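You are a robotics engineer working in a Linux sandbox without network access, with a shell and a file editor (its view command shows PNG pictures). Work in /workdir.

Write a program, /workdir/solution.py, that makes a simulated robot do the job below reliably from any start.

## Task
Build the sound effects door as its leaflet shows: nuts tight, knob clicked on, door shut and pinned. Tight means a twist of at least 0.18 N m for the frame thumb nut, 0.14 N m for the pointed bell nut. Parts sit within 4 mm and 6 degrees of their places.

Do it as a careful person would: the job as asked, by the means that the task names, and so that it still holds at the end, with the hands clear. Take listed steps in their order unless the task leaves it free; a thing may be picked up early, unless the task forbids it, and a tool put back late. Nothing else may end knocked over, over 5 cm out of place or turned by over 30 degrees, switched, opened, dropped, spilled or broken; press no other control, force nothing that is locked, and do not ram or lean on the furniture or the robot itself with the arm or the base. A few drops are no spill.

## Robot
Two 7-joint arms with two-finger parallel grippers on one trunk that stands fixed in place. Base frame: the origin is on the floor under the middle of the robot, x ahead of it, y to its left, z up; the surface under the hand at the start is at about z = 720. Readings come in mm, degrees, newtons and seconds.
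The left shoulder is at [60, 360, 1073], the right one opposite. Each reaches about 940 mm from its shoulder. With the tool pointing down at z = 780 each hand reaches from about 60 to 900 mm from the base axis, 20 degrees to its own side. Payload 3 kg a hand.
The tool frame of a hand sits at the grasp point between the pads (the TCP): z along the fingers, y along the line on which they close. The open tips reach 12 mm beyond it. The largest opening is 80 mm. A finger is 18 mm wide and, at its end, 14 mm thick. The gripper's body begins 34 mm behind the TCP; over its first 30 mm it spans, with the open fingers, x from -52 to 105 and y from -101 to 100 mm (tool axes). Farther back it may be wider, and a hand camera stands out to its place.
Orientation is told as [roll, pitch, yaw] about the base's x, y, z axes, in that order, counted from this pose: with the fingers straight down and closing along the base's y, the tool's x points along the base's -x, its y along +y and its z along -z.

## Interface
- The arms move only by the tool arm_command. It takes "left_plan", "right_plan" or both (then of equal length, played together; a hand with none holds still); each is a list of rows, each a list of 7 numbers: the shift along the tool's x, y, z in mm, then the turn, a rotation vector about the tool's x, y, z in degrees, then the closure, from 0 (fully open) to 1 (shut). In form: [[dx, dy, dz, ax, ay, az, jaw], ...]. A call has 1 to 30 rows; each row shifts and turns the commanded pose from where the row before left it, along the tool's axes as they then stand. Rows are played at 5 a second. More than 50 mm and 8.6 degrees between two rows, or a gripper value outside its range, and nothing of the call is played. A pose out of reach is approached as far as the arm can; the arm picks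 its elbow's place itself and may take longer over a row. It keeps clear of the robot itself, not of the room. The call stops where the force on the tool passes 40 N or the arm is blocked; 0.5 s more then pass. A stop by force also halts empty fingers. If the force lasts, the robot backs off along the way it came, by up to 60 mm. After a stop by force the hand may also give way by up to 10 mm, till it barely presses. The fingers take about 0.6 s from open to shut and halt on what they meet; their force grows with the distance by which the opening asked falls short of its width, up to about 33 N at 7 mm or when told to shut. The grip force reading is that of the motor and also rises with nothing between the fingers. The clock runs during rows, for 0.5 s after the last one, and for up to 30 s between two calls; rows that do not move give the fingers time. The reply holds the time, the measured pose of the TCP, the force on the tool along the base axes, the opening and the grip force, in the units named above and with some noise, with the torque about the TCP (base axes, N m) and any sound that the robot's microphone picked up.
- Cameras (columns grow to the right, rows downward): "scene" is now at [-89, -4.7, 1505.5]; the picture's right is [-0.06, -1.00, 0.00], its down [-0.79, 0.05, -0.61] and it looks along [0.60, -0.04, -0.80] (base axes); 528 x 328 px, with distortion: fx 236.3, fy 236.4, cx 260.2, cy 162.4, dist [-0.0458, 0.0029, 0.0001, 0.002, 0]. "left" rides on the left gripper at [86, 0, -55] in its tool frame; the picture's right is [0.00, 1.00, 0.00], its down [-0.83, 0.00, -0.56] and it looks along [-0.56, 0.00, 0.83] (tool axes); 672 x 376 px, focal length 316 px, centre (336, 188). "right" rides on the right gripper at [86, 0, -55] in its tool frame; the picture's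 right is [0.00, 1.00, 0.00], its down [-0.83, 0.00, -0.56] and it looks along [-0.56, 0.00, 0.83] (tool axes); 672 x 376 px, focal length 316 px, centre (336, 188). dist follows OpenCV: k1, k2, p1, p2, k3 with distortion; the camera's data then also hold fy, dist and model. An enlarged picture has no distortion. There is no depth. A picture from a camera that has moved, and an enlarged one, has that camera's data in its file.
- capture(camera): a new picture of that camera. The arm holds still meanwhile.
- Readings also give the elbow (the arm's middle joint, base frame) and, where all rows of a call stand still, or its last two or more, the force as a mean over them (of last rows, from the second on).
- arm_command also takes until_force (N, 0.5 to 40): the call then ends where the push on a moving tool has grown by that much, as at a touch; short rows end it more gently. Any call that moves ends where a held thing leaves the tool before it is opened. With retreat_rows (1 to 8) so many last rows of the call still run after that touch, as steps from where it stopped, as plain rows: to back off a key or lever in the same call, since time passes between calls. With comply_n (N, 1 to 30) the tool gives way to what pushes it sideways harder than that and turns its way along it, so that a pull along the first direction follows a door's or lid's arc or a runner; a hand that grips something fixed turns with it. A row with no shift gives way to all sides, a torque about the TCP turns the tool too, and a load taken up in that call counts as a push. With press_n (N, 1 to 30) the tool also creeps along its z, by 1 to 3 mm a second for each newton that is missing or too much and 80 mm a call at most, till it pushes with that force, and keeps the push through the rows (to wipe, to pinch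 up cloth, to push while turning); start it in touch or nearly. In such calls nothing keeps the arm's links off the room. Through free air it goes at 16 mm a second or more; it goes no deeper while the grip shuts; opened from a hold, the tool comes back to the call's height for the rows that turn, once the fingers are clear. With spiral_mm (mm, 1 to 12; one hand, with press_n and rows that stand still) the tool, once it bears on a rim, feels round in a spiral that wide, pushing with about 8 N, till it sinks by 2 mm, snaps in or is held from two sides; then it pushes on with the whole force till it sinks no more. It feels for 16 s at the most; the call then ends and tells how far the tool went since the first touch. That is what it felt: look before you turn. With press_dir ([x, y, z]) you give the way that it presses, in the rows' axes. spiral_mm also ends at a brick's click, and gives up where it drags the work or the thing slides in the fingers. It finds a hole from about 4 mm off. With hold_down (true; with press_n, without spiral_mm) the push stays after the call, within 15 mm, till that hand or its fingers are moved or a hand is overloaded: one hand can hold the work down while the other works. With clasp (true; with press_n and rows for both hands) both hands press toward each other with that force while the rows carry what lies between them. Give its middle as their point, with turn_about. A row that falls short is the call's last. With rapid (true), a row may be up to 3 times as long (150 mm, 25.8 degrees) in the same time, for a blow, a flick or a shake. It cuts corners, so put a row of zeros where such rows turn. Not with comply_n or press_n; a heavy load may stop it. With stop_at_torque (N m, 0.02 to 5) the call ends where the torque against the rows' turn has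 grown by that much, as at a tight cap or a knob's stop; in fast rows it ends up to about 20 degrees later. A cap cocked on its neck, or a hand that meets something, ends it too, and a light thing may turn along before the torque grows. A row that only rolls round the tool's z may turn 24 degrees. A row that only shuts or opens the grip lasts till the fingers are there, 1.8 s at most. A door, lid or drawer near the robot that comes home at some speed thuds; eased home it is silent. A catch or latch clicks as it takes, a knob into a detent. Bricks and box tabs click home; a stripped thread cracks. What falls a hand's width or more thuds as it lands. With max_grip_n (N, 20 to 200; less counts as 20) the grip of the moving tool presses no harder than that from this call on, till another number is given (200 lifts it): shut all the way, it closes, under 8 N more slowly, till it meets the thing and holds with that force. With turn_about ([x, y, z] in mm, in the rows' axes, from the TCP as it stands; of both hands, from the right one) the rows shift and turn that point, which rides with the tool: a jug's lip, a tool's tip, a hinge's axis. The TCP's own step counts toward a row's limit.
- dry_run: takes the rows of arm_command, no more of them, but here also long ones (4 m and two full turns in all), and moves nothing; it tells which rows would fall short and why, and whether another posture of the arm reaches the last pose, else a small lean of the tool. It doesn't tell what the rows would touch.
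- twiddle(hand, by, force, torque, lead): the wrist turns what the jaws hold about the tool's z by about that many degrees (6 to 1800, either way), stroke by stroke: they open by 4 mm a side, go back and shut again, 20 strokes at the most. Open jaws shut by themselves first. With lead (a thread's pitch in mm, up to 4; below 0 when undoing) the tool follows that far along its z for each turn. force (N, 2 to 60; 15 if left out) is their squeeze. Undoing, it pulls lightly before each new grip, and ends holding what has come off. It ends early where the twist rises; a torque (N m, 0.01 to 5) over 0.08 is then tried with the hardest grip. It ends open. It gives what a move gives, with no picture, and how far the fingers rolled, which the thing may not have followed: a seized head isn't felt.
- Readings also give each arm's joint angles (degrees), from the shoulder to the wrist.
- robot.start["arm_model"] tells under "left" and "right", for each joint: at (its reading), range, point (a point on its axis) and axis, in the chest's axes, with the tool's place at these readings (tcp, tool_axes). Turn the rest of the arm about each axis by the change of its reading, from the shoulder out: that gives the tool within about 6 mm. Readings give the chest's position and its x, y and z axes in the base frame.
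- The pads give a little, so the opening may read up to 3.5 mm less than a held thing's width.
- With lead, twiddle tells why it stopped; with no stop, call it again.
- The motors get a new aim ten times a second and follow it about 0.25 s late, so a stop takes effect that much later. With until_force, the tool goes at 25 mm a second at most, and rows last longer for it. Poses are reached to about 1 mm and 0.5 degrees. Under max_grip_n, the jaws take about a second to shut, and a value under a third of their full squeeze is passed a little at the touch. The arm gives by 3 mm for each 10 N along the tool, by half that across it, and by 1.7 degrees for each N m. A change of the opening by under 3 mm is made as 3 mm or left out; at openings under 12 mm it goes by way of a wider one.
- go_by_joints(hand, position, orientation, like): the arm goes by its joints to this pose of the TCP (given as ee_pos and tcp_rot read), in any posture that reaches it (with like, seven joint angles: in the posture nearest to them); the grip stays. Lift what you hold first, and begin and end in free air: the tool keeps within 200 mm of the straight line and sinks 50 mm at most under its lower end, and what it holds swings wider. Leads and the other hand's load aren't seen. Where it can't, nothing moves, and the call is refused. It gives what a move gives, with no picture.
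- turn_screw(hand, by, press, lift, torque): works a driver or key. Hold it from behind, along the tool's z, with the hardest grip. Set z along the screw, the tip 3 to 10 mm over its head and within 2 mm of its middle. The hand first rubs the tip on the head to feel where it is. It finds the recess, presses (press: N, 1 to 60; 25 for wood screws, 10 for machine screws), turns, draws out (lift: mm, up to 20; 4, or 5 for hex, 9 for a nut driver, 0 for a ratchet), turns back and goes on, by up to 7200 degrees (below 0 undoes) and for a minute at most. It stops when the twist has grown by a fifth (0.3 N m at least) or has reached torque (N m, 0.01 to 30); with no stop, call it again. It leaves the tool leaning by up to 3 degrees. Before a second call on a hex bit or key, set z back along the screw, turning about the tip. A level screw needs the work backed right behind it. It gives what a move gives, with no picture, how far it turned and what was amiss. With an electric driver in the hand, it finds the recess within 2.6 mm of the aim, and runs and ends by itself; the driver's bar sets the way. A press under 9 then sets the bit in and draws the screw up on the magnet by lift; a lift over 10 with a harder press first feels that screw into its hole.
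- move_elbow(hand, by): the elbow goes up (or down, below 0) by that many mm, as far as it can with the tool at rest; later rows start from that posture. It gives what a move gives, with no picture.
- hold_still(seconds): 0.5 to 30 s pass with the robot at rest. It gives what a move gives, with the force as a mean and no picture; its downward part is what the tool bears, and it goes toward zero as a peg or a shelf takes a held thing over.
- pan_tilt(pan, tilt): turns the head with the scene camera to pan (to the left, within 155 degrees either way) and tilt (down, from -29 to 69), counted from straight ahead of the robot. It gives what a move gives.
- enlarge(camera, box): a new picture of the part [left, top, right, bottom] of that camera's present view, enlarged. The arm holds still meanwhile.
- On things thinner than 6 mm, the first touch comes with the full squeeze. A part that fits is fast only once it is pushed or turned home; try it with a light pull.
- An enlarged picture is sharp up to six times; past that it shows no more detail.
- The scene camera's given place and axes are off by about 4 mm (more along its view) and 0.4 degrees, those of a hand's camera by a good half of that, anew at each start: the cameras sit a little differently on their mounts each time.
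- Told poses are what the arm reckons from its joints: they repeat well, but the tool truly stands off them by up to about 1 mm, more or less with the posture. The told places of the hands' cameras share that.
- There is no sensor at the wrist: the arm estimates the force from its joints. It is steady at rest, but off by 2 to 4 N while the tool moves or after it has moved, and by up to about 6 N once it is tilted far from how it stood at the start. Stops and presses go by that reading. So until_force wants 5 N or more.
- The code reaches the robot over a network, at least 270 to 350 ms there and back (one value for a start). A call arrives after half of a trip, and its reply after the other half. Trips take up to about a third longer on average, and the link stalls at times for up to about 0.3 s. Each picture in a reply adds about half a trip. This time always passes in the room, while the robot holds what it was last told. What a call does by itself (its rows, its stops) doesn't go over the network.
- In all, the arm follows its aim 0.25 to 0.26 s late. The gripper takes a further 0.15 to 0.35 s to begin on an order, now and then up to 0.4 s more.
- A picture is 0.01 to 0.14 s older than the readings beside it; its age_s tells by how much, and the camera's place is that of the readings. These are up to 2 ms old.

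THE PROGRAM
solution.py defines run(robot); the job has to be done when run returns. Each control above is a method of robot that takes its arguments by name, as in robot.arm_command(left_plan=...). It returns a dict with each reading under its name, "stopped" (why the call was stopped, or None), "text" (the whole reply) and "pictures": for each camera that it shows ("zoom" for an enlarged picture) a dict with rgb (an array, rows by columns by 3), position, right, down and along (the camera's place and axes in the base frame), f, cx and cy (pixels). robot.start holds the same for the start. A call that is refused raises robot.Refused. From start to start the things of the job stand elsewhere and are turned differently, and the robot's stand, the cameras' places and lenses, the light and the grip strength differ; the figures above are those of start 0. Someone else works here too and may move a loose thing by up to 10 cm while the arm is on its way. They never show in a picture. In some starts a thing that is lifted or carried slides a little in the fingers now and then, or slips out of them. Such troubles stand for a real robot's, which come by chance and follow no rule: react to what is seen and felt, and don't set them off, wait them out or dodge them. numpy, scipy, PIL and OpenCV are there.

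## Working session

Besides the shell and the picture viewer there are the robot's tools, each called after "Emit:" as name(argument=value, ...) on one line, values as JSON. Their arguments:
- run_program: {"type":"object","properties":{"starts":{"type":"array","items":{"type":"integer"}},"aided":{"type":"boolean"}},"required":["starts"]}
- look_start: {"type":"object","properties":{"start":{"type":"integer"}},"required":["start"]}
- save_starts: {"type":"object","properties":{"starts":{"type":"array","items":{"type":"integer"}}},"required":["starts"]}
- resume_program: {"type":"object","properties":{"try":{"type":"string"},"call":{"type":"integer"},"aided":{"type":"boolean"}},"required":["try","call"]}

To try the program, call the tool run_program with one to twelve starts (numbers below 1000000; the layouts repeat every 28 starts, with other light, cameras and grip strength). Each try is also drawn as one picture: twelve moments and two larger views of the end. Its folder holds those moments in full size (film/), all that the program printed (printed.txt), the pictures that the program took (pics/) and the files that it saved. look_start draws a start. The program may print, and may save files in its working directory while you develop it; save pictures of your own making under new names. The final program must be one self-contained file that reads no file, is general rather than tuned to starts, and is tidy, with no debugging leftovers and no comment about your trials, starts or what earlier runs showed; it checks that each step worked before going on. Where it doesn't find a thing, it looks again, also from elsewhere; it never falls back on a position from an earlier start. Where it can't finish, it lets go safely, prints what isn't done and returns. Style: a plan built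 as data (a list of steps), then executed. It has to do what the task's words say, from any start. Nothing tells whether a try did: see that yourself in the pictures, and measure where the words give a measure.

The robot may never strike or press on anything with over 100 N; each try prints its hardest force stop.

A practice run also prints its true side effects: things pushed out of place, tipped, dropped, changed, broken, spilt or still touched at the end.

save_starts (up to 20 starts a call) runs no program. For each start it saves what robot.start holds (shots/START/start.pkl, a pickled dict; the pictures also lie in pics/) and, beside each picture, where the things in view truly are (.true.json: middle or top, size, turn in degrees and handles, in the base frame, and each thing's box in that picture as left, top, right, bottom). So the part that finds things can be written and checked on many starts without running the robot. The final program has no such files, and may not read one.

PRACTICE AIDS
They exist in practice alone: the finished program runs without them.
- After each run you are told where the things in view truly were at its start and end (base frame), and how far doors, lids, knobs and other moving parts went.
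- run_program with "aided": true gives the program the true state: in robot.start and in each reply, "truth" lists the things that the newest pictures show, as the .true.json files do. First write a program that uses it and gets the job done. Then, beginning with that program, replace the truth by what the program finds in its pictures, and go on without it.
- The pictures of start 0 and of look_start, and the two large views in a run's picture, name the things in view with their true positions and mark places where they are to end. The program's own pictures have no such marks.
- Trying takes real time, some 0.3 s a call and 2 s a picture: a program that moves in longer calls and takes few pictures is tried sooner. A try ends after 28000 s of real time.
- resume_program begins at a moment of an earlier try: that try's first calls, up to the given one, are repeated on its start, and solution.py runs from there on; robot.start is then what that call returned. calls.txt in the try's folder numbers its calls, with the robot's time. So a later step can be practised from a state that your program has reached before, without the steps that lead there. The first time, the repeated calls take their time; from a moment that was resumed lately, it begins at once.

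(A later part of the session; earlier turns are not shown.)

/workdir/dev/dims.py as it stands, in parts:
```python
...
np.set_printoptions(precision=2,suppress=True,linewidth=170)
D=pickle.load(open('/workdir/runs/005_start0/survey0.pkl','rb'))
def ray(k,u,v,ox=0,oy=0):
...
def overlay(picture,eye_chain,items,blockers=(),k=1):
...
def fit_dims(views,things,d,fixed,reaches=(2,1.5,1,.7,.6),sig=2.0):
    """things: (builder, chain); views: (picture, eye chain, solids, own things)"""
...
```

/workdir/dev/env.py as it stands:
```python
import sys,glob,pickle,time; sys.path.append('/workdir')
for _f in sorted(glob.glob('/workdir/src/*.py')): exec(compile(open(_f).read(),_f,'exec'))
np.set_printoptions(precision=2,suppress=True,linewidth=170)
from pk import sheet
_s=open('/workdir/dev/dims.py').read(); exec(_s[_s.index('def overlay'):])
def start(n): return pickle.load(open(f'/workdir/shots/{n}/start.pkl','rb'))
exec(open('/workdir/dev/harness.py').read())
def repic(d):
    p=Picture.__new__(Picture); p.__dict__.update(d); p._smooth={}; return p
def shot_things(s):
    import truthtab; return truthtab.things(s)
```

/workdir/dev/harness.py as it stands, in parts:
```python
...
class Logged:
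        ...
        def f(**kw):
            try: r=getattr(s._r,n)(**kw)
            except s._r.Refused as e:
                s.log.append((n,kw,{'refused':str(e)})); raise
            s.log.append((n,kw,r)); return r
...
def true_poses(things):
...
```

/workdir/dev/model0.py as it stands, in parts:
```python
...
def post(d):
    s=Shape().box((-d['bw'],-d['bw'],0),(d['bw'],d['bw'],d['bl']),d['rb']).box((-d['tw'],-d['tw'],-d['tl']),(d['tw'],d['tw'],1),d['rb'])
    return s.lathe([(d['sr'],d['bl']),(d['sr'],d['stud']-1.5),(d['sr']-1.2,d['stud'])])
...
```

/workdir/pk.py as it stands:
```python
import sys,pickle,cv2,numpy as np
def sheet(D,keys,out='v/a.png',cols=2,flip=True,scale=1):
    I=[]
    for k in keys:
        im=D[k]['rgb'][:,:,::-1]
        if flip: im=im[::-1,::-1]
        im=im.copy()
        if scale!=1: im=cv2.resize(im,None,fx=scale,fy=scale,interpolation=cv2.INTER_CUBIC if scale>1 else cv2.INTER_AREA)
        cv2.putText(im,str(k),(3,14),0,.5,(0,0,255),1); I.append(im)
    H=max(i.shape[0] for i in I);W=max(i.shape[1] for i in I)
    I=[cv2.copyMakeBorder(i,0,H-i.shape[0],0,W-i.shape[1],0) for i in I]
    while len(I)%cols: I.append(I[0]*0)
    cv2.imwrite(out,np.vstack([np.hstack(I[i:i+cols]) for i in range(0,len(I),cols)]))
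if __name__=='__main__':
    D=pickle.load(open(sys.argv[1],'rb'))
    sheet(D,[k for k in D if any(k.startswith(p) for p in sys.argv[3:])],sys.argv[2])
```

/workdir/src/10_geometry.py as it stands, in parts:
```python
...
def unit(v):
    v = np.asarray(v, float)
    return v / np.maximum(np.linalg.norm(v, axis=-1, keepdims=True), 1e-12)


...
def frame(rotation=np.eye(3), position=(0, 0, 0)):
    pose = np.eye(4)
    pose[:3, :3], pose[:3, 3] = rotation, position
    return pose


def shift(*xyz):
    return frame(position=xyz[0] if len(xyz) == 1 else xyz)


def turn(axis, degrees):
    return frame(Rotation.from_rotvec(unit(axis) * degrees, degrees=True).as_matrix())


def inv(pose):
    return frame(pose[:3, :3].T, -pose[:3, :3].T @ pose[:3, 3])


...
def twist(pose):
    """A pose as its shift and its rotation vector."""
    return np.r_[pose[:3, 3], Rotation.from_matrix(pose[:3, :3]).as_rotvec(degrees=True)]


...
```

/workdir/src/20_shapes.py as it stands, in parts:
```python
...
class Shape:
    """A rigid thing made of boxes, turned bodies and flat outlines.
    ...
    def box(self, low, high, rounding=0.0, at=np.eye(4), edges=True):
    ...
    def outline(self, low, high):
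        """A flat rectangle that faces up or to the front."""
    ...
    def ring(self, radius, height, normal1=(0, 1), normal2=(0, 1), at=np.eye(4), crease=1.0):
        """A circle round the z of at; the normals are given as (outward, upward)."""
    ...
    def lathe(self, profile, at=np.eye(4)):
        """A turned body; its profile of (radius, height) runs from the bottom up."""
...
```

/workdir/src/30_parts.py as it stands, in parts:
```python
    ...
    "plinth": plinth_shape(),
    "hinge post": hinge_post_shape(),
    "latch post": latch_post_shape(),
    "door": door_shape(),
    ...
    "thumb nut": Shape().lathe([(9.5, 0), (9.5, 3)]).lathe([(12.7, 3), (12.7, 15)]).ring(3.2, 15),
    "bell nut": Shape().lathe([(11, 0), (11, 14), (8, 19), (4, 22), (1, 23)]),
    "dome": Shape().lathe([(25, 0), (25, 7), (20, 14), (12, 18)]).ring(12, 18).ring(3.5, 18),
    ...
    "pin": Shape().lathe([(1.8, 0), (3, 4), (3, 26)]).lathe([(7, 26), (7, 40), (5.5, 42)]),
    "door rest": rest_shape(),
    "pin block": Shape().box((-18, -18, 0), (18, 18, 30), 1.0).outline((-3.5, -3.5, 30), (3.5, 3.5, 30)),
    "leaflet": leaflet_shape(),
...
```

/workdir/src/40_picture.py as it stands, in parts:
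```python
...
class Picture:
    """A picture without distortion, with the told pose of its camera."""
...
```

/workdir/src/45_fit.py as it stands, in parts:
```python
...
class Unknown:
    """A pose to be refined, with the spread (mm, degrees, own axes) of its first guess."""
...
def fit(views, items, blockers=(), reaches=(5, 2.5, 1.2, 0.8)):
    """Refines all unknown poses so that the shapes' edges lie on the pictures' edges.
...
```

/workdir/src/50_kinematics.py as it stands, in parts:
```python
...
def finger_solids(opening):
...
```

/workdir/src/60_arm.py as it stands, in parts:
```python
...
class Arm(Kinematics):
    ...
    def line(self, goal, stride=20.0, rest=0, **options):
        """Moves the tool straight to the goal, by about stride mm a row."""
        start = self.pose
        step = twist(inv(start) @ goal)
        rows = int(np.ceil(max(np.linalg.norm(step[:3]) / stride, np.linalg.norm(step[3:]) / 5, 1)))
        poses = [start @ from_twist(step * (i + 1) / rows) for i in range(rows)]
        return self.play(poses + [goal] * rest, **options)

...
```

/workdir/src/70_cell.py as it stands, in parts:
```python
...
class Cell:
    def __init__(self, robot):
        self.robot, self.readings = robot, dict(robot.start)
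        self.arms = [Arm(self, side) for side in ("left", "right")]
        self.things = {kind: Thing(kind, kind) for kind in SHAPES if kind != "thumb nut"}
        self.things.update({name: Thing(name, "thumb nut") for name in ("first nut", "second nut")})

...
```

```bash
cd /workdir; cat >> dev/model0.py <<'E'
DIM.update(pickle.load(open('/tmp/fit1.pkl','rb')))
DIM.update(sty=0.,sty1=8.,pl0=-38.,ry=7.,ry1=17.,rh=24.,rb0=8.,pt=7.3,
 nb=9.,nz=3.,nr=12.7,nh=15.,nhr=3.2, br=11.,bz=14.,br1=8.5,bz1=19.,br2=4.,bz2=22.3, mr=25.,mz=8.,mr1=21.5,mz1=12.5,mr2=17.,mz2=16.,mr3=12.,mz3=18.,mh=3.5,
 qs=7.5,qz=12.,qr0=10.,qz1=15.,qr=13.5,qz2=23.,qr2=12.,qz3=26.,qr3=9.,qz4=27., ir=3.,ir0=1.8,iz=26.,ih=7.,iz1=40.,ir1=5.5,iz2=42.,bs=3.5,
 f1=-5.5,f2=-5.5,f3=9.5,f3b=9.5,f4=14.5,f4b=14.5,f5=12.,f6=14.5,f6b=26.,f7=7.7,f7b=19.)
def latch(d):
    s=post(d).box((d['stx'],d['sty'],d['st0']),(-13,d['sty1'],d['st1']),0.7).box((d['lpx0'],-15,d['lp0']),(d['lpx1'],-14,d['lp1']))
    at=shift(d['ex'],d['ey'],0)
    return s.lathe([(d['er'],d['e0']),(d['er'],d['e1'])],at).ring(d['eh'],d['e1'],at=at).ring(d['eh'],d['e0'],(0,-1),(0,-1),at)
def door(d):
    s=Shape().box((-d['dw'],-d['dt'],0),(d['dw'],d['dt'],d['dh']),0.7)
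    at=shift(d['kx'],d['ky'],0)
    for dz in(0,d['hd']):
        s.lathe([(d['kr'],d['k0']+dz),(d['kr'],d['k1']+dz)],at).ring(d['kh'],d['k1']+dz,at=at)
        s.box((-50,-d['pt'],d['s0']+dz),(d['sxe'],-5,d['s1']+dz))
    at=shift(d['dex'],d['dey'],0)
    s.lathe([(d['der'],d['de0']),(d['der'],d['de1'])],at).ring(d['deh'],d['de1'],at=at)
    s.box((d['hsx'],-d['pt'],d['hs0']),(52,-5,d['hs1']))
    at=shift(d['rx'],0,d['rz'])@turn(X,90)
    s.lathe([(d['rr'],5),(d['rr'],5+d['rt'])],at).lathe([(d['spr'],7),(d['spr'],-d['spl']-1),(d['spr']-1,-d['spl'])],at)
    return s
def rest(d): return Shape().box((-40,-30,0),(40,30,d['rb0']),.7).box((-40,-d['ry1'],7),(40,-d['ry'],d['rh']),.7).box((-40,d['ry'],7),(40,d['ry1'],d['rh']),.7)
def nut(d): return Shape().lathe([(d['nb'],0),(d['nb'],d['nz'])]).lathe([(d['nr'],d['nz']),(d['nr'],d['nh'])]).ring(d['nhr'],d['nh'])
def bnut(d): return Shape().lathe([(d['br'],0),(d['br'],d['bz']),(d['br1'],d['bz1']),(d['br2'],d['bz2']),(.5,23)])
def dome(d): return Shape().lathe([(d['mr'],0),(d['mr'],d['mz']),(d['mr1'],d['mz1']),(d['mr2'],d['mz2']),(d['mr3'],d['mz3'])]).ring(d['mr3'],d['mz3']).ring(d['mh'],d['mz3'])
def knob(d): return Shape().lathe([(d['qs'],0),(d['qs'],d['qz'])]).lathe([(d['qr0'],d['qz']),(d['qr'],d['qz1']),(d['qr'],d['qz2']),(d['qr2'],d['qz3']),(d['qr3'],d['qz4'])])
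def pin(d): return Shape().lathe([(d['ir0'],0),(d['ir'],4),(d['ir'],d['iz'])]).lathe([(d['ih'],d['iz']),(d['ih'],d['iz1']),(d['ir1'],d['iz2'])])
def block(d): return Shape().box((-18,-18,0),(18,18,30),1.).outline((-d['bs'],-d['bs'],30),(d['bs'],d['bs'],30))
def fingers(d):
    s=Shape(); n=unit([1,0,-1.])
    for m in(1,-1):
        P=lambda x,y,z:np.array([x,m*(40+y),z])
        for a,b in [((-8.75,1.5,d['f1']),(-8.75,7,d['f1'])),((8.75,1.5,d['f2']),(8.75,8,d['f2'])),((8.75,d['f3'],-5),(8.75,d['f3b'],9)),((8.75,d['f4'],-5),(8.75,d['f4b'],9)),
                    ((6.5,2,d['f5']),(6.5,13,d['f5'])),((8.75,d['f6'],-6),(10.5,d['f6b'],-21)),((-8.75,d['f7'],-6),(-10.5,d['f7b'],-21))]:
            s.line(P(*a),P(*b),n,n)
    return s
E
cat > /tmp/m5.py <<'E'
exec(open('/workdir/dev/env.py').read()); exec(open('/workdir/dev/model0.py').read())
T=true_poses(shot_things(0))
D=pickle.load(open('/workdir/runs/007_start0/survey.pkl','rb')); D0=pickle.load(open('/workdir/runs/005_start0/survey0.pkl','rb'))
flat=(2,2,.05,.02,.02,1); ly=(2,.05,2,.02,1,.02); rnd=(2,2,.05,.02,.02,.01)
B={'plinth':(plinth,flat),'hinge post':(hinge,ly),'latch post':(latch,ly),'lintel':(lintel,flat),'door':(door,(3,3,.05,1,.02,1)),'door rest':(rest,flat),'first nut':(nut,rnd),'second nut':(nut,rnd),'bell nut':(bnut,rnd),'dome':(dome,rnd),'knob':(knob,rnd),'pin':(pin,(2,.3,2,2,2,.01)),'pin block':(block,flat)}
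U={n:Unknown(T[n],B[n][1]) for n in B}
LENS=frame(np.array([[0,1,0],[-np.cos(np.radians(34.1)),0,-np.sin(np.radians(34.1))],[-np.sin(np.radians(34.1)),0,np.cos(np.radians(34.1))]]).T,(85.63,0,-54.55))
print(twist(LENS))
mount={h:Unknown(np.eye(4),(3,3,3,.3,.3,.3)) for h in('left','right')}
base={h:Unknown(np.eye(4),(1,1,1,.001,.001,.001)) for h in('left','right')}
views={};wob={}
pics={k:repic(d['pic']) for k,d in D.items()}; pics.update({k:Picture(p,'right' if k[:2] in('lp','li') else 'left') for k,p in D0.items() if k not in('nut','nut_z0')})
for k,P in pics.items():
    st=k.split('_z')[0]; h=P.camera
    wob.setdefault(st,Unknown(np.eye(4),(.4,.4,.4,.03,.03,.03)))
    tool=[base[h],P.told@inv(LENS),wob[st]]
    views[k]=(P,tool+[LENS,mount[h]],[(P.told@inv(LENS)@a,b+4,c) for a,b,c in finger_solids(80)] if not(k[-3:] in('_z0','_z1') and k[-6:-4]=='pl') else [],[(fingers,tool)] if k[-3:] in('_z0','_z1') and k[-6:-4]=='pl' else [])
its=lambda:[(B[n][0](DIM),[U[n]]) for n in U]
print(np.array(fit([v[:3]+([],) for k,v in views.items() if '_z' not in k],its(),reaches=(8,5,3,2))))
vs=[v if not v[3] else v for v in views.values()]
DIM=fit_dims(vs,[(B[n][0],[U[n]]) for n in U],DIM,fixed=('px','py','dh','lx','rb'),reaches=(3,3,2,1.5,1,.7))
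print(np.array(fit([v[:3]+([(f(DIM),c) for f,c in v[3]],) for v in vs],its(),reaches=(.7,))))
for h in mount: print(h,twist(mount[h].pose),mount[h].error,twist(base[h].pose))
for k in wob: print(f'{k:9}',views[k][0].told[:3,:3]@inv(LENS)[:3,:3]@twist(wob[k].pose)[:3],twist(wob[k].pose)[3:])
for n in U: print(n,twist(inv(T[n])@U[n].pose))
pickle.dump(DIM,open('/tmp/fit2.pkl','wb'))
ks=['leftpl0_z0','rightpl1_z1','knob_z0','bnut_z0','lp_in_z1','pin_hi_z0']
sheet({k:overlay(views[k][0],views[k][1],its()+[(f(DIM),c) for f,c in views[k][3]]) for k in ks},ks)
E
time python3 /tmp/m5.py
```

```text
[ 85.63   0.   -54.55 -26.71 -26.71  87.09]
[0.9  0.96 0.86 0.98 0.89 0.97 0.95 0.88 0.86 0.87 0.98 0.58 0.99]
sx=70.20  sy=10.35  sw=9.92  matx=45.18  mat0=-52.14  mat1=-21.92  tw=9.92  tl=32.09  bw=14.06  bl=165.30  stud=195.32  sr=2.90  hp0=6.80  hp1=22.91  hpx0=-7.00  hpx1=12.90  hpt=1.35  hx=6.02  hy=-22.54  hbw=5.81  hb0=17.04  hb1=23.75  hby=-27.41  pr=2.51  p0=43.99  hd=94.34  p1=133.32  lp0=74.29  lp1=96.11  lpx0=-12.99  lpx1=6.81  ex=-3.97  ey=-27.92  er=7.73  eh=4.69  e0=88.08  e1=96.18  stx=-23.12  sty=-0.83  st0=3.80  st1=161.42  lw=13.99  lh=17.73  lhr=3.78  plr=6.79  plh=39.38  lst=53.00  dw=52.63  dt=5.98  kx=-63.28  ky=-14.56  kr=6.20  kh=3.41  k0=20.15  k1=31.10  dex=66.38  dey=-19.94  der=7.80  deh=4.61  de0=94.50  de1=101.51  rx=30.80  rz=58.15  rr=11.02  rt=2.84  spl=-17.13  spr=2.77  s0=20.94  s1=31.79  sxe=-19.20  hs0=92.00  hs1=103.48  hsx=26.73  sty1=6.97  pl0=-38.00(±2.0)  ry=6.85  ry1=16.60  rh=23.62  rb0=7.19  pt=8.02  nb=7.68  nz=4.18  nr=12.96  nh=15.07  nhr=3.05  br=10.70  bz=14.23  br1=6.94(±0.2)  bz1=20.25(±0.3)  br2=2.89(±1.0)  bz2=22.75(±0.4)  mr=25.07  mz=9.19  mr1=21.08  mz1=14.83  mr2=16.84(±1.8)  mz2=15.63(±1.1)  mr3=11.93  mz3=18.52  mh=3.10  qs=7.92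  qz=12.00(±2.0)  qr0=10.00(±2.0)  qz1=13.71  qr=13.43  qz2=22.65  qr2=12.85  qz3=23.85  qr3=8.13(±0.6)  qz4=26.46(±0.2)  ir=3.16  ir0=2.46  iz=25.19  ih=7.15  iz1=37.64  ir1=1.30(±0.3)  iz2=42.06  bs=3.30  f1=-5.67  f2=-5.53  f3=9.77  f3b=9.78  f4=14.69  f4b=14.58  f5=11.57  f6=16.07  f6b=24.33(±0.3)  f7=7.96  f7b=17.12(±0.6)
[0.9  0.96 0.95 0.98 0.92 0.94 0.97 0.96 0.96 0.89 0.94 0.51 0.99]
left [-1.32  2.88 -2.44 -0.07 -0.03 -0.04] [0.03 0.03 0.04 0.01 0.01 0.01] [ 0.11  0.24  0.97  0.   -0.   -0.  ]
right [ 0.84  0.72  0.06  0.17 -0.12  0.13] [0.03 0.02 0.04 0.01 0.01 0.01] [ 0.42 -0.99  0.9   0.   -0.    0.  ]
leftpl0   [ 0.08 -0.28  0.15] [ 0.03 -0.13  0.  ]
leftpl1   [ 0.1  -0.04  0.23] [-0.02  0.02 -0.02]
leftpl2   [ 0.23  0.73 -0.06] [ 0.06  0.12 -0.03]
leftpl3   [-0.28  0.02 -0.01] [-0.06  0.02 -0.  ]
leftpl4   [ 0.02 -0.06 -0.15] [ 0.   -0.   -0.02]
leftpl5   [-0.2  -0.08  0.1 ] [-0.02 -0.04  0.03]
leftpl6   [ 0.13  0.01 -0.24] [-0.    0.01 -0.01]
leftpl7   [-0.14 -0.37  0.34] [-0.01  0.04 -0.05]
nut_lo    [-0.58  0.9  -0.32] [0.04 0.01 0.08]
dome_lo   [0.19 0.37 0.29] [-0.   -0.05  0.06]
hp_lo     [-0.31  1.16 -0.46] [-0.    0.16  0.01]
leaf      [ 0.41 -0.19  0.24] [-0.01 -0.02  0.02]
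door_l    [-0.65 -0.85 -0.06] [-0.02  0.01  0.06]
rightpl0  [0.14 0.23 0.09] [-0.02  0.01  0.01]
rightpl1  [ 0.42  0.43 -0.08] [-0.04 -0.03 -0.  ]
rightpl2  [ 0.33  0.5  -0.13] [ 0.02  0.04 -0.  ]
rightpl3  [0.35 0.17 0.05] [0.04 0.01 0.04]
rightpl4  [0.44 0.12 0.05] [-0.   -0.    0.03]
rightpl5  [0.37 0.28 0.29] [ 0.   -0.    0.01]
rightpl6  [ 0.33  0.25 -0.07] [ 0.02 -0.02  0.01]
rightpl7  [-0.01  0.25 -0.01] [0.02 0.02 0.01]
pin_hi    [ 0.14 -0.27 -0.35] [-0.02 -0.01  0.01]
door_r    [ 0.19 -0.28  0.24] [-0.04 -0.01 -0.02]
door_b    [ 0.33 -0.41 -0.27] [ 0.02 -0.02 -0.  ]
lp_in     [-0.31 -0.24 -0.04] [-0.01  0.03  0.02]
li_lo     [-0.63 -0.06 -0.07] [-0.01 -0.01 -0.03]
hp_top    [ 0.65  0.65 -0.34] [ 0.03 -0.01 -0.04]
hp_side   [ 0.02  0.8  -0.35] [0.01 0.14 0.01]
pl_top    [ 0.3   0.29 -0.01] [-0.02 -0.01 -0.08]
pl_obl    [-0.05 -0.03  0.27] [-0.05 -0.02  0.03]
bnut      [-0.42  0.21  0.2 ] [ 0.02 -0.07  0.01]
dome      [0.74 0.53 0.12] [ 0.01 -0.02  0.  ]
knob      [ 0.36 -0.4   0.03] [-0.01 -0.05 -0.  ]
pin       [-0.22 -0.78  0.04] [-0.01 -0.01  0.03]
block     [ 0.25 -0.2  -0.07] [-0.02 -0.02 -0.  ]
door_f    [-0.36 -1.52  0.2 ] [ 0.   -0.02  0.03]
door_t    [-0.25 -0.83  0.02] [ 0.01 -0.08 -0.08]
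lp_top    [-0.38 -0.19  0.02] [ 0.   -0.   -0.02]
lp_side   [-0.47 -0.51  0.31] [ 0.   -0.02  0.01]
lp_end    [-0.42 -0.27  0.17] [-0.01  0.02 -0.01]
li_top    [-0.46 -0.12 -0.12] [ 0.01 -0.01 -0.01]
li_side   [-0.3  -0.04  0.04] [-0.    0.   -0.02]
plinth [-0.25 -0.38 -0.13 -0.06  0.02 -0.28]
hinge post [-1.12 -0.03 -1.22 -0.03  0.5   0.02]
latch post [ 0.28 -0.13 -1.35 -0.02  0.45 -0.  ]
lintel [-0.34 -0.22  0.18 -0.02  0.03 -0.35]
door [ 0.66 -0.8   0.03 -0.09 -0.03  0.32]
door rest [ 1.02 -0.29  0.16  0.01 -0.    0.36]
first nut [-0.91  0.67  0.01 -0.   -0.    0.  ]
second nut [ 0.18  0.73  0.   -0.   -0.    0.  ]
bell nut [-0.96 -0.46 -0.05 -0.    0.    0.  ]
dome [-0.86  0.7  -0.14  0.    0.    0.  ]
knob [ 0.14 -0.43 -0.1   0.   -0.   -0.  ]
pin [ 3.48 -1.33  0.    1.97 -5.82  0.  ]
pin block [-0.16 -0.22 -0.18  0.    0.    0.01]
real	2m11.160s
user	3m4.512s
sys	0m2.340s
```

```bash
cd /workdir && ls && wc -l src/* dev/* && cat build.sh
```

```text
__pycache__
build.sh
dev
mont.py
pics
pk.py
runs
shots
solution.py
src
start0
truthtab.py
v
   12 src/00_head.py
   73 src/10_geometry.py
  151 src/20_shapes.py
   94 src/30_parts.py
   46 src/40_picture.py
  116 src/45_fit.py
  141 src/50_kinematics.py
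  148 src/60_arm.py
   33 src/70_cell.py
   76 dev/dims.py
   22 dev/e1.py
   14 dev/e2.py
   37 dev/e3.py
   30 dev/e4.py
   49 dev/e5.py
   11 dev/env.py
   28 dev/harness.py
   48 dev/lib0.py
   78 dev/model0.py
 1207 total
#!/bin/bash
cd /workdir; cat src/*.py > solution.py
if [ -n "$1" ]; then cat dev/harness.py "$@" >> solution.py; fi
python3 -m py_compile solution.py
```

```bash
cd /workdir && cat src/00_head.py src/10_geometry.py src/20_shapes.py src/30_parts.py
```

```text
"""Builds the sound effects door as its leaflet shows.

Lengths are in mm and angles in degrees; poses are 4x4 matrices in the base frame.
Seen from the front of the finished door, a part's x points right, y back and z up.
"""
import itertools

import cv2
import numpy as np
from scipy.spatial import cKDTree
from scipy.spatial.transform import Rotation


# ---------------------------------------------------------------- geometry

X, Y, Z = np.eye(3)
TABLE_Z = 720.0
TOOL_DOWN = np.diag([-1.0, 1.0, -1.0, 1.0])


def unit(v):
    v = np.asarray(v, float)
    return v / np.maximum(np.linalg.norm(v, axis=-1, keepdims=True), 1e-12)


def dot(a, b):
    return np.einsum("...i,...i->...", a, b)


def frame(rotation=np.eye(3), position=(0, 0, 0)):
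    pose = np.eye(4)
    pose[:3, :3], pose[:3, 3] = rotation, position
    return pose


def shift(*xyz):
    return frame(position=xyz[0] if len(xyz) == 1 else xyz)


def turn(axis, degrees):
    return frame(Rotation.from_rotvec(unit(axis) * degrees, degrees=True).as_matrix())


def inv(pose):
    return frame(pose[:3, :3].T, -pose[:3, :3].T @ pose[:3, 3])


def apply(pose, points):
    return np.asarray(points, float) @ pose[:3, :3].T + pose[:3, 3]


def twist(pose):
    """A pose as its shift and its rotation vector."""
    return np.r_[pose[:3, 3], Rotation.from_matrix(pose[:3, :3]).as_rotvec(degrees=True)]


def from_twist(six):
    return frame(Rotation.from_rotvec(six[3:], degrees=True).as_matrix(), six[:3])


def gap(a, b):
    """The distance and the angle between two poses."""
    step = twist(inv(a) @ b)
    return np.linalg.norm(step[:3]), np.linalg.norm(step[3:])


def angle_between(a, b):
    return np.degrees(np.arccos(np.clip(dot(unit(a), unit(b)), -1, 1)))


def align(a, b):
    """The smallest turn that takes direction a to direction b."""
    axis = np.cross(a, b)
    if np.linalg.norm(axis) < 1e-9:
        axis = np.cross(a, X if abs(unit(a)[0]) < 0.9 else Y)
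    return turn(axis, angle_between(a, b))


def heading(degrees):
    return np.array([np.cos(np.radians(degrees)), np.sin(np.radians(degrees)), 0.0])


def azimuth(v):
    return np.degrees(np.arctan2(v[1], v[0]))


# ---------------------------------------------------------------- shapes


class Shape:
    """A rigid thing made of boxes, turned bodies and flat outlines.

    An edge sample holds its point, its tangent, the normals of the two faces that
    meet there, the radius by which it is rounded and whether it shows as a crease.
    A solid holds its pose, its half size and whether it is round about its z.
    """

    PITCH = 0.8

    def __init__(self):
        self.edges = np.zeros((0, 14))
        self.cones = []
        self.solids = []

    def _add(self, points, tangents, normal1, normal2, rounding, crease):
        columns = [points, tangents, normal1, normal2, [rounding, crease]]
        rows = [np.broadcast_to(c, (len(points), np.shape(c)[-1])) for c in columns]
        self.edges = np.vstack([self.edges, np.hstack(rows)])

    def line(self, a, b, normal1, normal2, rounding=0.0, crease=1.0):
        length = np.linalg.norm(b - a)
        if length > 2.0:
            along = np.arange(0.8, length - 0.7, self.PITCH)[:, None]
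            self._add(a + along * unit(b - a), unit(b - a), normal1, normal2, rounding, crease)
        return self

    def box(self, low, high, rounding=0.0, at=np.eye(4), edges=True):
        low, high = np.array(low, float), np.array(high, float)
        pose, half = at @ shift((low + high) / 2), (high - low) / 2
        self.solids.append((pose, half, False))
        axes, inner = pose[:3, :3].T, half - rounding
        for i, s, t in itertools.product(range(3 if edges else 0), (-1, 1), (-1, 1)):
            j, k = (i + 1) % 3, (i + 2) % 3
            middle = pose[:3, 3] + s * inner[j] * axes[j] + t * inner[k] * axes[k]
            self.line(middle - inner[i] * axes[i], middle + inner[i] * axes[i],
                      s * axes[j], t * axes[k], rounding, 0.4 if rounding else 1.0)
        return self

    def outline(self, low, high):
        """A flat rectangle that faces up or to the front."""
        low, high = np.array(low, float), np.array(high, float)
        normal = Z if low[2] == high[2] else -Y
        across = (high - low) * X
        corners = [low, low + across, high, high - across]
        for a, b in zip(corners, corners[1:] + corners[:1]):
            self.line(a, b, normal, normal)
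        return self

    def ring(self, radius, height, normal1=(0, 1), normal2=(0, 1), at=np.eye(4), crease=1.0):
        """A circle round the z of at; the normals are given as (outward, upward)."""
        angles = np.linspace(0, 2 * np.pi, int(2 * np.pi * radius / self.PITCH) + 6, endpoint=False)
        out = np.c_[np.cos(angles), np.sin(angles), 0 * angles] @ at[:3, :3].T
        axis = at[:3, 2]
        self._add(at[:3, 3] + radius * out + height * axis, np.cross(axis, out),
                  normal1[0] * out + normal1[1] * axis, normal2[0] * out + normal2[1] * axis, 0.0, crease)
        return self

    def lathe(self, profile, at=np.eye(4)):
        """A turned body; its profile of (radius, height) runs from the bottom up."""
        profile = np.array(profile, float)
        steps = np.diff(profile, axis=0)
        normals = [(0, -1), *unit(np.c_[steps[:, 1], -steps[:, 0]]), (0, 1)]
        for (radius, height), below, above in zip(profile, normals, normals[1:]):
            self.ring(radius, height, below, above, at, float(angle_between(below, above) > 55))
        for a, b, normal in zip(profile, profile[1:], normals[1:]):
            if b[1] - a[1] > 0.4:
                self.cones.append((at, a, b, normal))
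                radius = (a[0] + b[0]) / 2
                half = np.array([radius, radius, (b[1] - a[1]) / 2])
                self.solids.append((at @ shift(0, 0, (a[1] + b[1]) / 2), half, True))
        return self

    def contour(self, eye):
        """Points, tangents, outward directions and weights of the edges that face the eye."""
        point, tangent, normal1, normal2 = (self.edges[:, i:i + 3] for i in (0, 3, 6, 9))
        sight = unit(eye - point)
        facing1, facing2 = dot(normal1, sight), dot(normal2, sight)
        crease = (facing1 > 0) & (facing2 > 0)
        across = unit(np.cross(tangent, sight))
        across *= np.where(dot(across, normal1 + normal2) < 0, -1, 1)[:, None]
        point = point + self.edges[:, 12:13] * np.where(crease[:, None], unit(normal1 + normal2), across)
        weight = np.where(crease, self.edges[:, 13], 1.0) * (np.maximum(facing1, facing2) > 0.05)
        weight = weight * (np.abs(dot(tangent, sight)) < 0.97)
        found = [np.c_[point, tangent, weight][weight > 0]]
        for at, a, b, normal in self.cones:
            local = apply(inv(at), eye)
            cosine = (normal @ a - normal[1] * local[2]) / max(normal[0] * np.hypot(*local[:2]), 1e-9)
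            length = np.linalg.norm(b - a)
            if abs(cosine) < 0.97 and length > 1.5:
                along = np.arange(0.5, length - 0.4, self.PITCH)[:, None] / length
                for side in (-1, 1):
                    out = heading(azimuth(local) + side * np.degrees(np.arccos(cosine)))
                    ends = apply(at, [a[0] * out + a[1] * Z, b[0] * out + b[1] * Z])
                    run = ends[1] - ends[0]
                    found.append(np.c_[ends[0] + along * run, along * 0 + unit(run), along * 0 + 1])
        found = np.vstack(found)
        return found[:, :3], found[:, 3:6], found[:, 6]

    def placed(self, pose):
        return [(pose @ at, half, is_round) for at, half, is_round in self.solids]


def skin(solids, spacing=5.0):
    """Points all over the surfaces of some solids."""
    found = [np.zeros((0, 3))]
    for pose, half, is_round in solids:
        ticks = [np.linspace(-h, h, int(2 * h / spacing) + 2) for h in half]
        grid = np.stack(np.meshgrid(*ticks), axis=-1).reshape(-1, 3)
        grid = grid[np.any(np.abs(grid) >= half - 1e-6, axis=1)]
        if is_round:
            grid[:, :2] = unit(grid[:, :2]) * np.abs(grid[:, :2]).max(axis=1, keepdims=True)
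        found.append(apply(pose, grid))
    return np.vstack(found)


def distance_to(local, half, is_round):
    """The distance of points, given in a solid's own axes, from that solid (below 0 inside)."""
    over = np.abs(local) - half
    if is_round:
        over = np.stack([np.hypot(local[..., 0], local[..., 1]) - half[0], over[..., 2]], axis=-1)
    return np.linalg.norm(np.maximum(over, 0), axis=-1) + np.minimum(over.max(axis=-1), 0)


def hidden(points, eye, solids, grown=-0.35):
    """Which points a solid hides from the eye."""
    blocked = np.zeros(len(points), bool)
    rays = points - eye
    lengths = np.linalg.norm(rays, axis=1)
    for pose, half, is_round in solids:
        half = np.maximum(half + grown, 0.05)
        to_solid = pose[:3, 3] - eye
        near = np.flatnonzero(to_solid @ to_solid - (rays @ to_solid / lengths) ** 2 < half @ half)
        if not len(near):
            continue
        origin, ray = apply(inv(pose), eye), rays[near] @ pose[:3, :3] + 1e-9
        first, second = (-half - origin) / ray, (half - origin) / ray
        enter, leave = np.minimum(first, second), np.maximum(first, second)
        if is_round:
            a, b = dot(ray[:, :2], ray[:, :2]), ray[:, :2] @ origin[:2]
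            square = b * b - a * (origin[:2] @ origin[:2] - half[0] ** 2)
            root = np.sqrt(np.maximum(square, 0))
            enter[:, :2], leave[:, :2] = ((-b - root) / a)[:, None], ((-b + root) / a)[:, None]
        enter, leave = enter.max(axis=1), leave.min(axis=1)
        blocked[near] |= (enter < leave) & (leave > 0) & (enter < 1)
    return blocked


# ---------------------------------------------------------------- the kit

SOCKET_X, SOCKET_Y = 70.0, 10.0
PLINTH_HEIGHT, POST_HEIGHT, TENON_LENGTH, STUD_TOP = 40.0, 165.0, 32.0, 195.0
PINTLE = np.array([6.0, -22.0, 24.0])
KNUCKLE = np.array([-63.5, -14.4, 20.0])
HINGE_SPACING = 94.5
LATCH_EYE = np.array([-4.0, -28.0, 96.0])
HASP_EYE = np.array([66.4, -19.8, 101.4])
SPINDLE = shift(31, -8, 58.2) @ turn(X, 90)
DOOR_HEIGHT, LINTEL_HEIGHT, PILLAR_TOP = 157.0, 18.0, 39.0


def plinth_shape():
    shape = Shape().box((-115, -62.5, -38), (115, 62.5, 0), 1.0).outline((-45, -52, 0.5), (45, -22, 0.5))
    for x in (-SOCKET_X, SOCKET_X):
        shape.outline((x - 10.1, SOCKET_Y - 10.1, 0), (x + 10.1, SOCKET_Y + 10.1, 0))
    return shape


def post_shape():
    shape = Shape().box((-14, -14, 0), (14, 14, POST_HEIGHT), 1.0).box((-10, -10, -TENON_LENGTH), (10, 10, 1), 1.0)
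    return shape.lathe([(2.9, POST_HEIGHT), (2.9, STUD_TOP - 1.5), (1.8, STUD_TOP)])


def hinge_post_shape():
    shape = post_shape()
    for low, tip in ((0, 20), (HINGE_SPACING, 15)):
        at = shift(PINTLE + low * Z)
        shape.box((-13, 6.8, -17.3), (7, 8, -1.2), at=at).box((-5.8, -5.3, -7), (5.8, 8, -0.2), 0.5, at)
        shape.lathe([(2.4, 0), (2.4, tip - 2), (1.3, tip)], at)
    return shape


def latch_post_shape():
    shape = post_shape().box((-24, 6, 1.6), (-13, 14, 163.5), 0.5).box((-13, -15, 74), (7, -14, 96))
    at = shift(LATCH_EYE)
    return shape.lathe([(7.8, -8), (7.8, 0)], at).ring(4.7, 0, at=at)


def door_shape():
    shape = Shape().box((-52.7, -5.9, 0), (52.7, 5.9, DOOR_HEIGHT), 0.7)
    for low in (0, HINGE_SPACING):
        at = shift(KNUCKLE + low * Z)
        shape.lathe([(6.2, 0), (6.2, 11)], at).ring(3.8, 11, at=at).box((13.5, 7.9, -0.5), (44, 9, 10.5), at=at)
    at = shift(HASP_EYE)
    shape.lathe([(7.8, -7), (7.8, 0)], at).ring(4.6, 0, at=at).box((27, -6.5, 91), (52, -5, 103))
    return shape.lathe([(11, -2), (11, 0)], SPINDLE).lathe([(2.5, 0), (2.5, 8.6), (1.6, 9.6)], SPINDLE)


def lintel_shape():
    shape = Shape().box((-98, -14, 0), (98, 14, LINTEL_HEIGHT))
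    for x in (-SOCKET_X, SOCKET_X):
        shape.ring(3.8, LINTEL_HEIGHT, at=shift(x, 0, 0))
    shape.lathe([(6.9, LINTEL_HEIGHT), (6.9, PILLAR_TOP - 1), (6, PILLAR_TOP)])
    return shape.lathe([(2.9, PILLAR_TOP), (2.9, 51.5), (2, 53)]).ring(2, 53)


def rest_shape():
    shape = Shape().box((-40, -30, 0), (40, 30, 8), 0.7)
    return shape.box((-40, -17, 7), (40, -7, 24), 0.7).box((-40, 7, 7), (40, 17, 24), 0.7)


def leaflet_shape():
    shape = Shape().box((-210, 0, 0), (210, 2, 290), at=shift(0, -96.5, 0) @ turn(X, -24))
    return shape.box((-210, -96, 0), (210, 96, 3), edges=False)


SHAPES = {
    "plinth": plinth_shape(),
    "hinge post": hinge_post_shape(),
    "latch post": latch_post_shape(),
    "door": door_shape(),
    "lintel": lintel_shape(),
    "thumb nut": Shape().lathe([(9.5, 0), (9.5, 3)]).lathe([(12.7, 3), (12.7, 15)]).ring(3.2, 15),
    "bell nut": Shape().lathe([(11, 0), (11, 14), (8, 19), (4, 22), (1, 23)]),
    "dome": Shape().lathe([(25, 0), (25, 7), (20, 14), (12, 18)]).ring(12, 18).ring(3.5, 18),
    "knob": Shape().lathe([(7.5, 0), (7.5, 12)]).lathe([(10, 12), (13.5, 15), (13.5, 23), (12, 26), (9, 27)]),
    "pin": Shape().lathe([(1.8, 0), (3, 4), (3, 26)]).lathe([(7, 26), (7, 40), (5.5, 42)]),
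    "door rest": rest_shape(),
    "pin block": Shape().box((-18, -18, 0), (18, 18, 30), 1.0).outline((-3.5, -3.5, 30), (3.5, 3.5, 30)),
    "leaflet": leaflet_shape(),
}


class Thing:
    """A part of the kit, or something that stands beside it."""

    def __init__(self, name, kind):
        self.name, self.kind, self.shape = name, kind, SHAPES[kind]
        self.skin = skin(self.shape.solids, 10.0 if kind == "leaflet" else 5.0)
        self.pose = None
```

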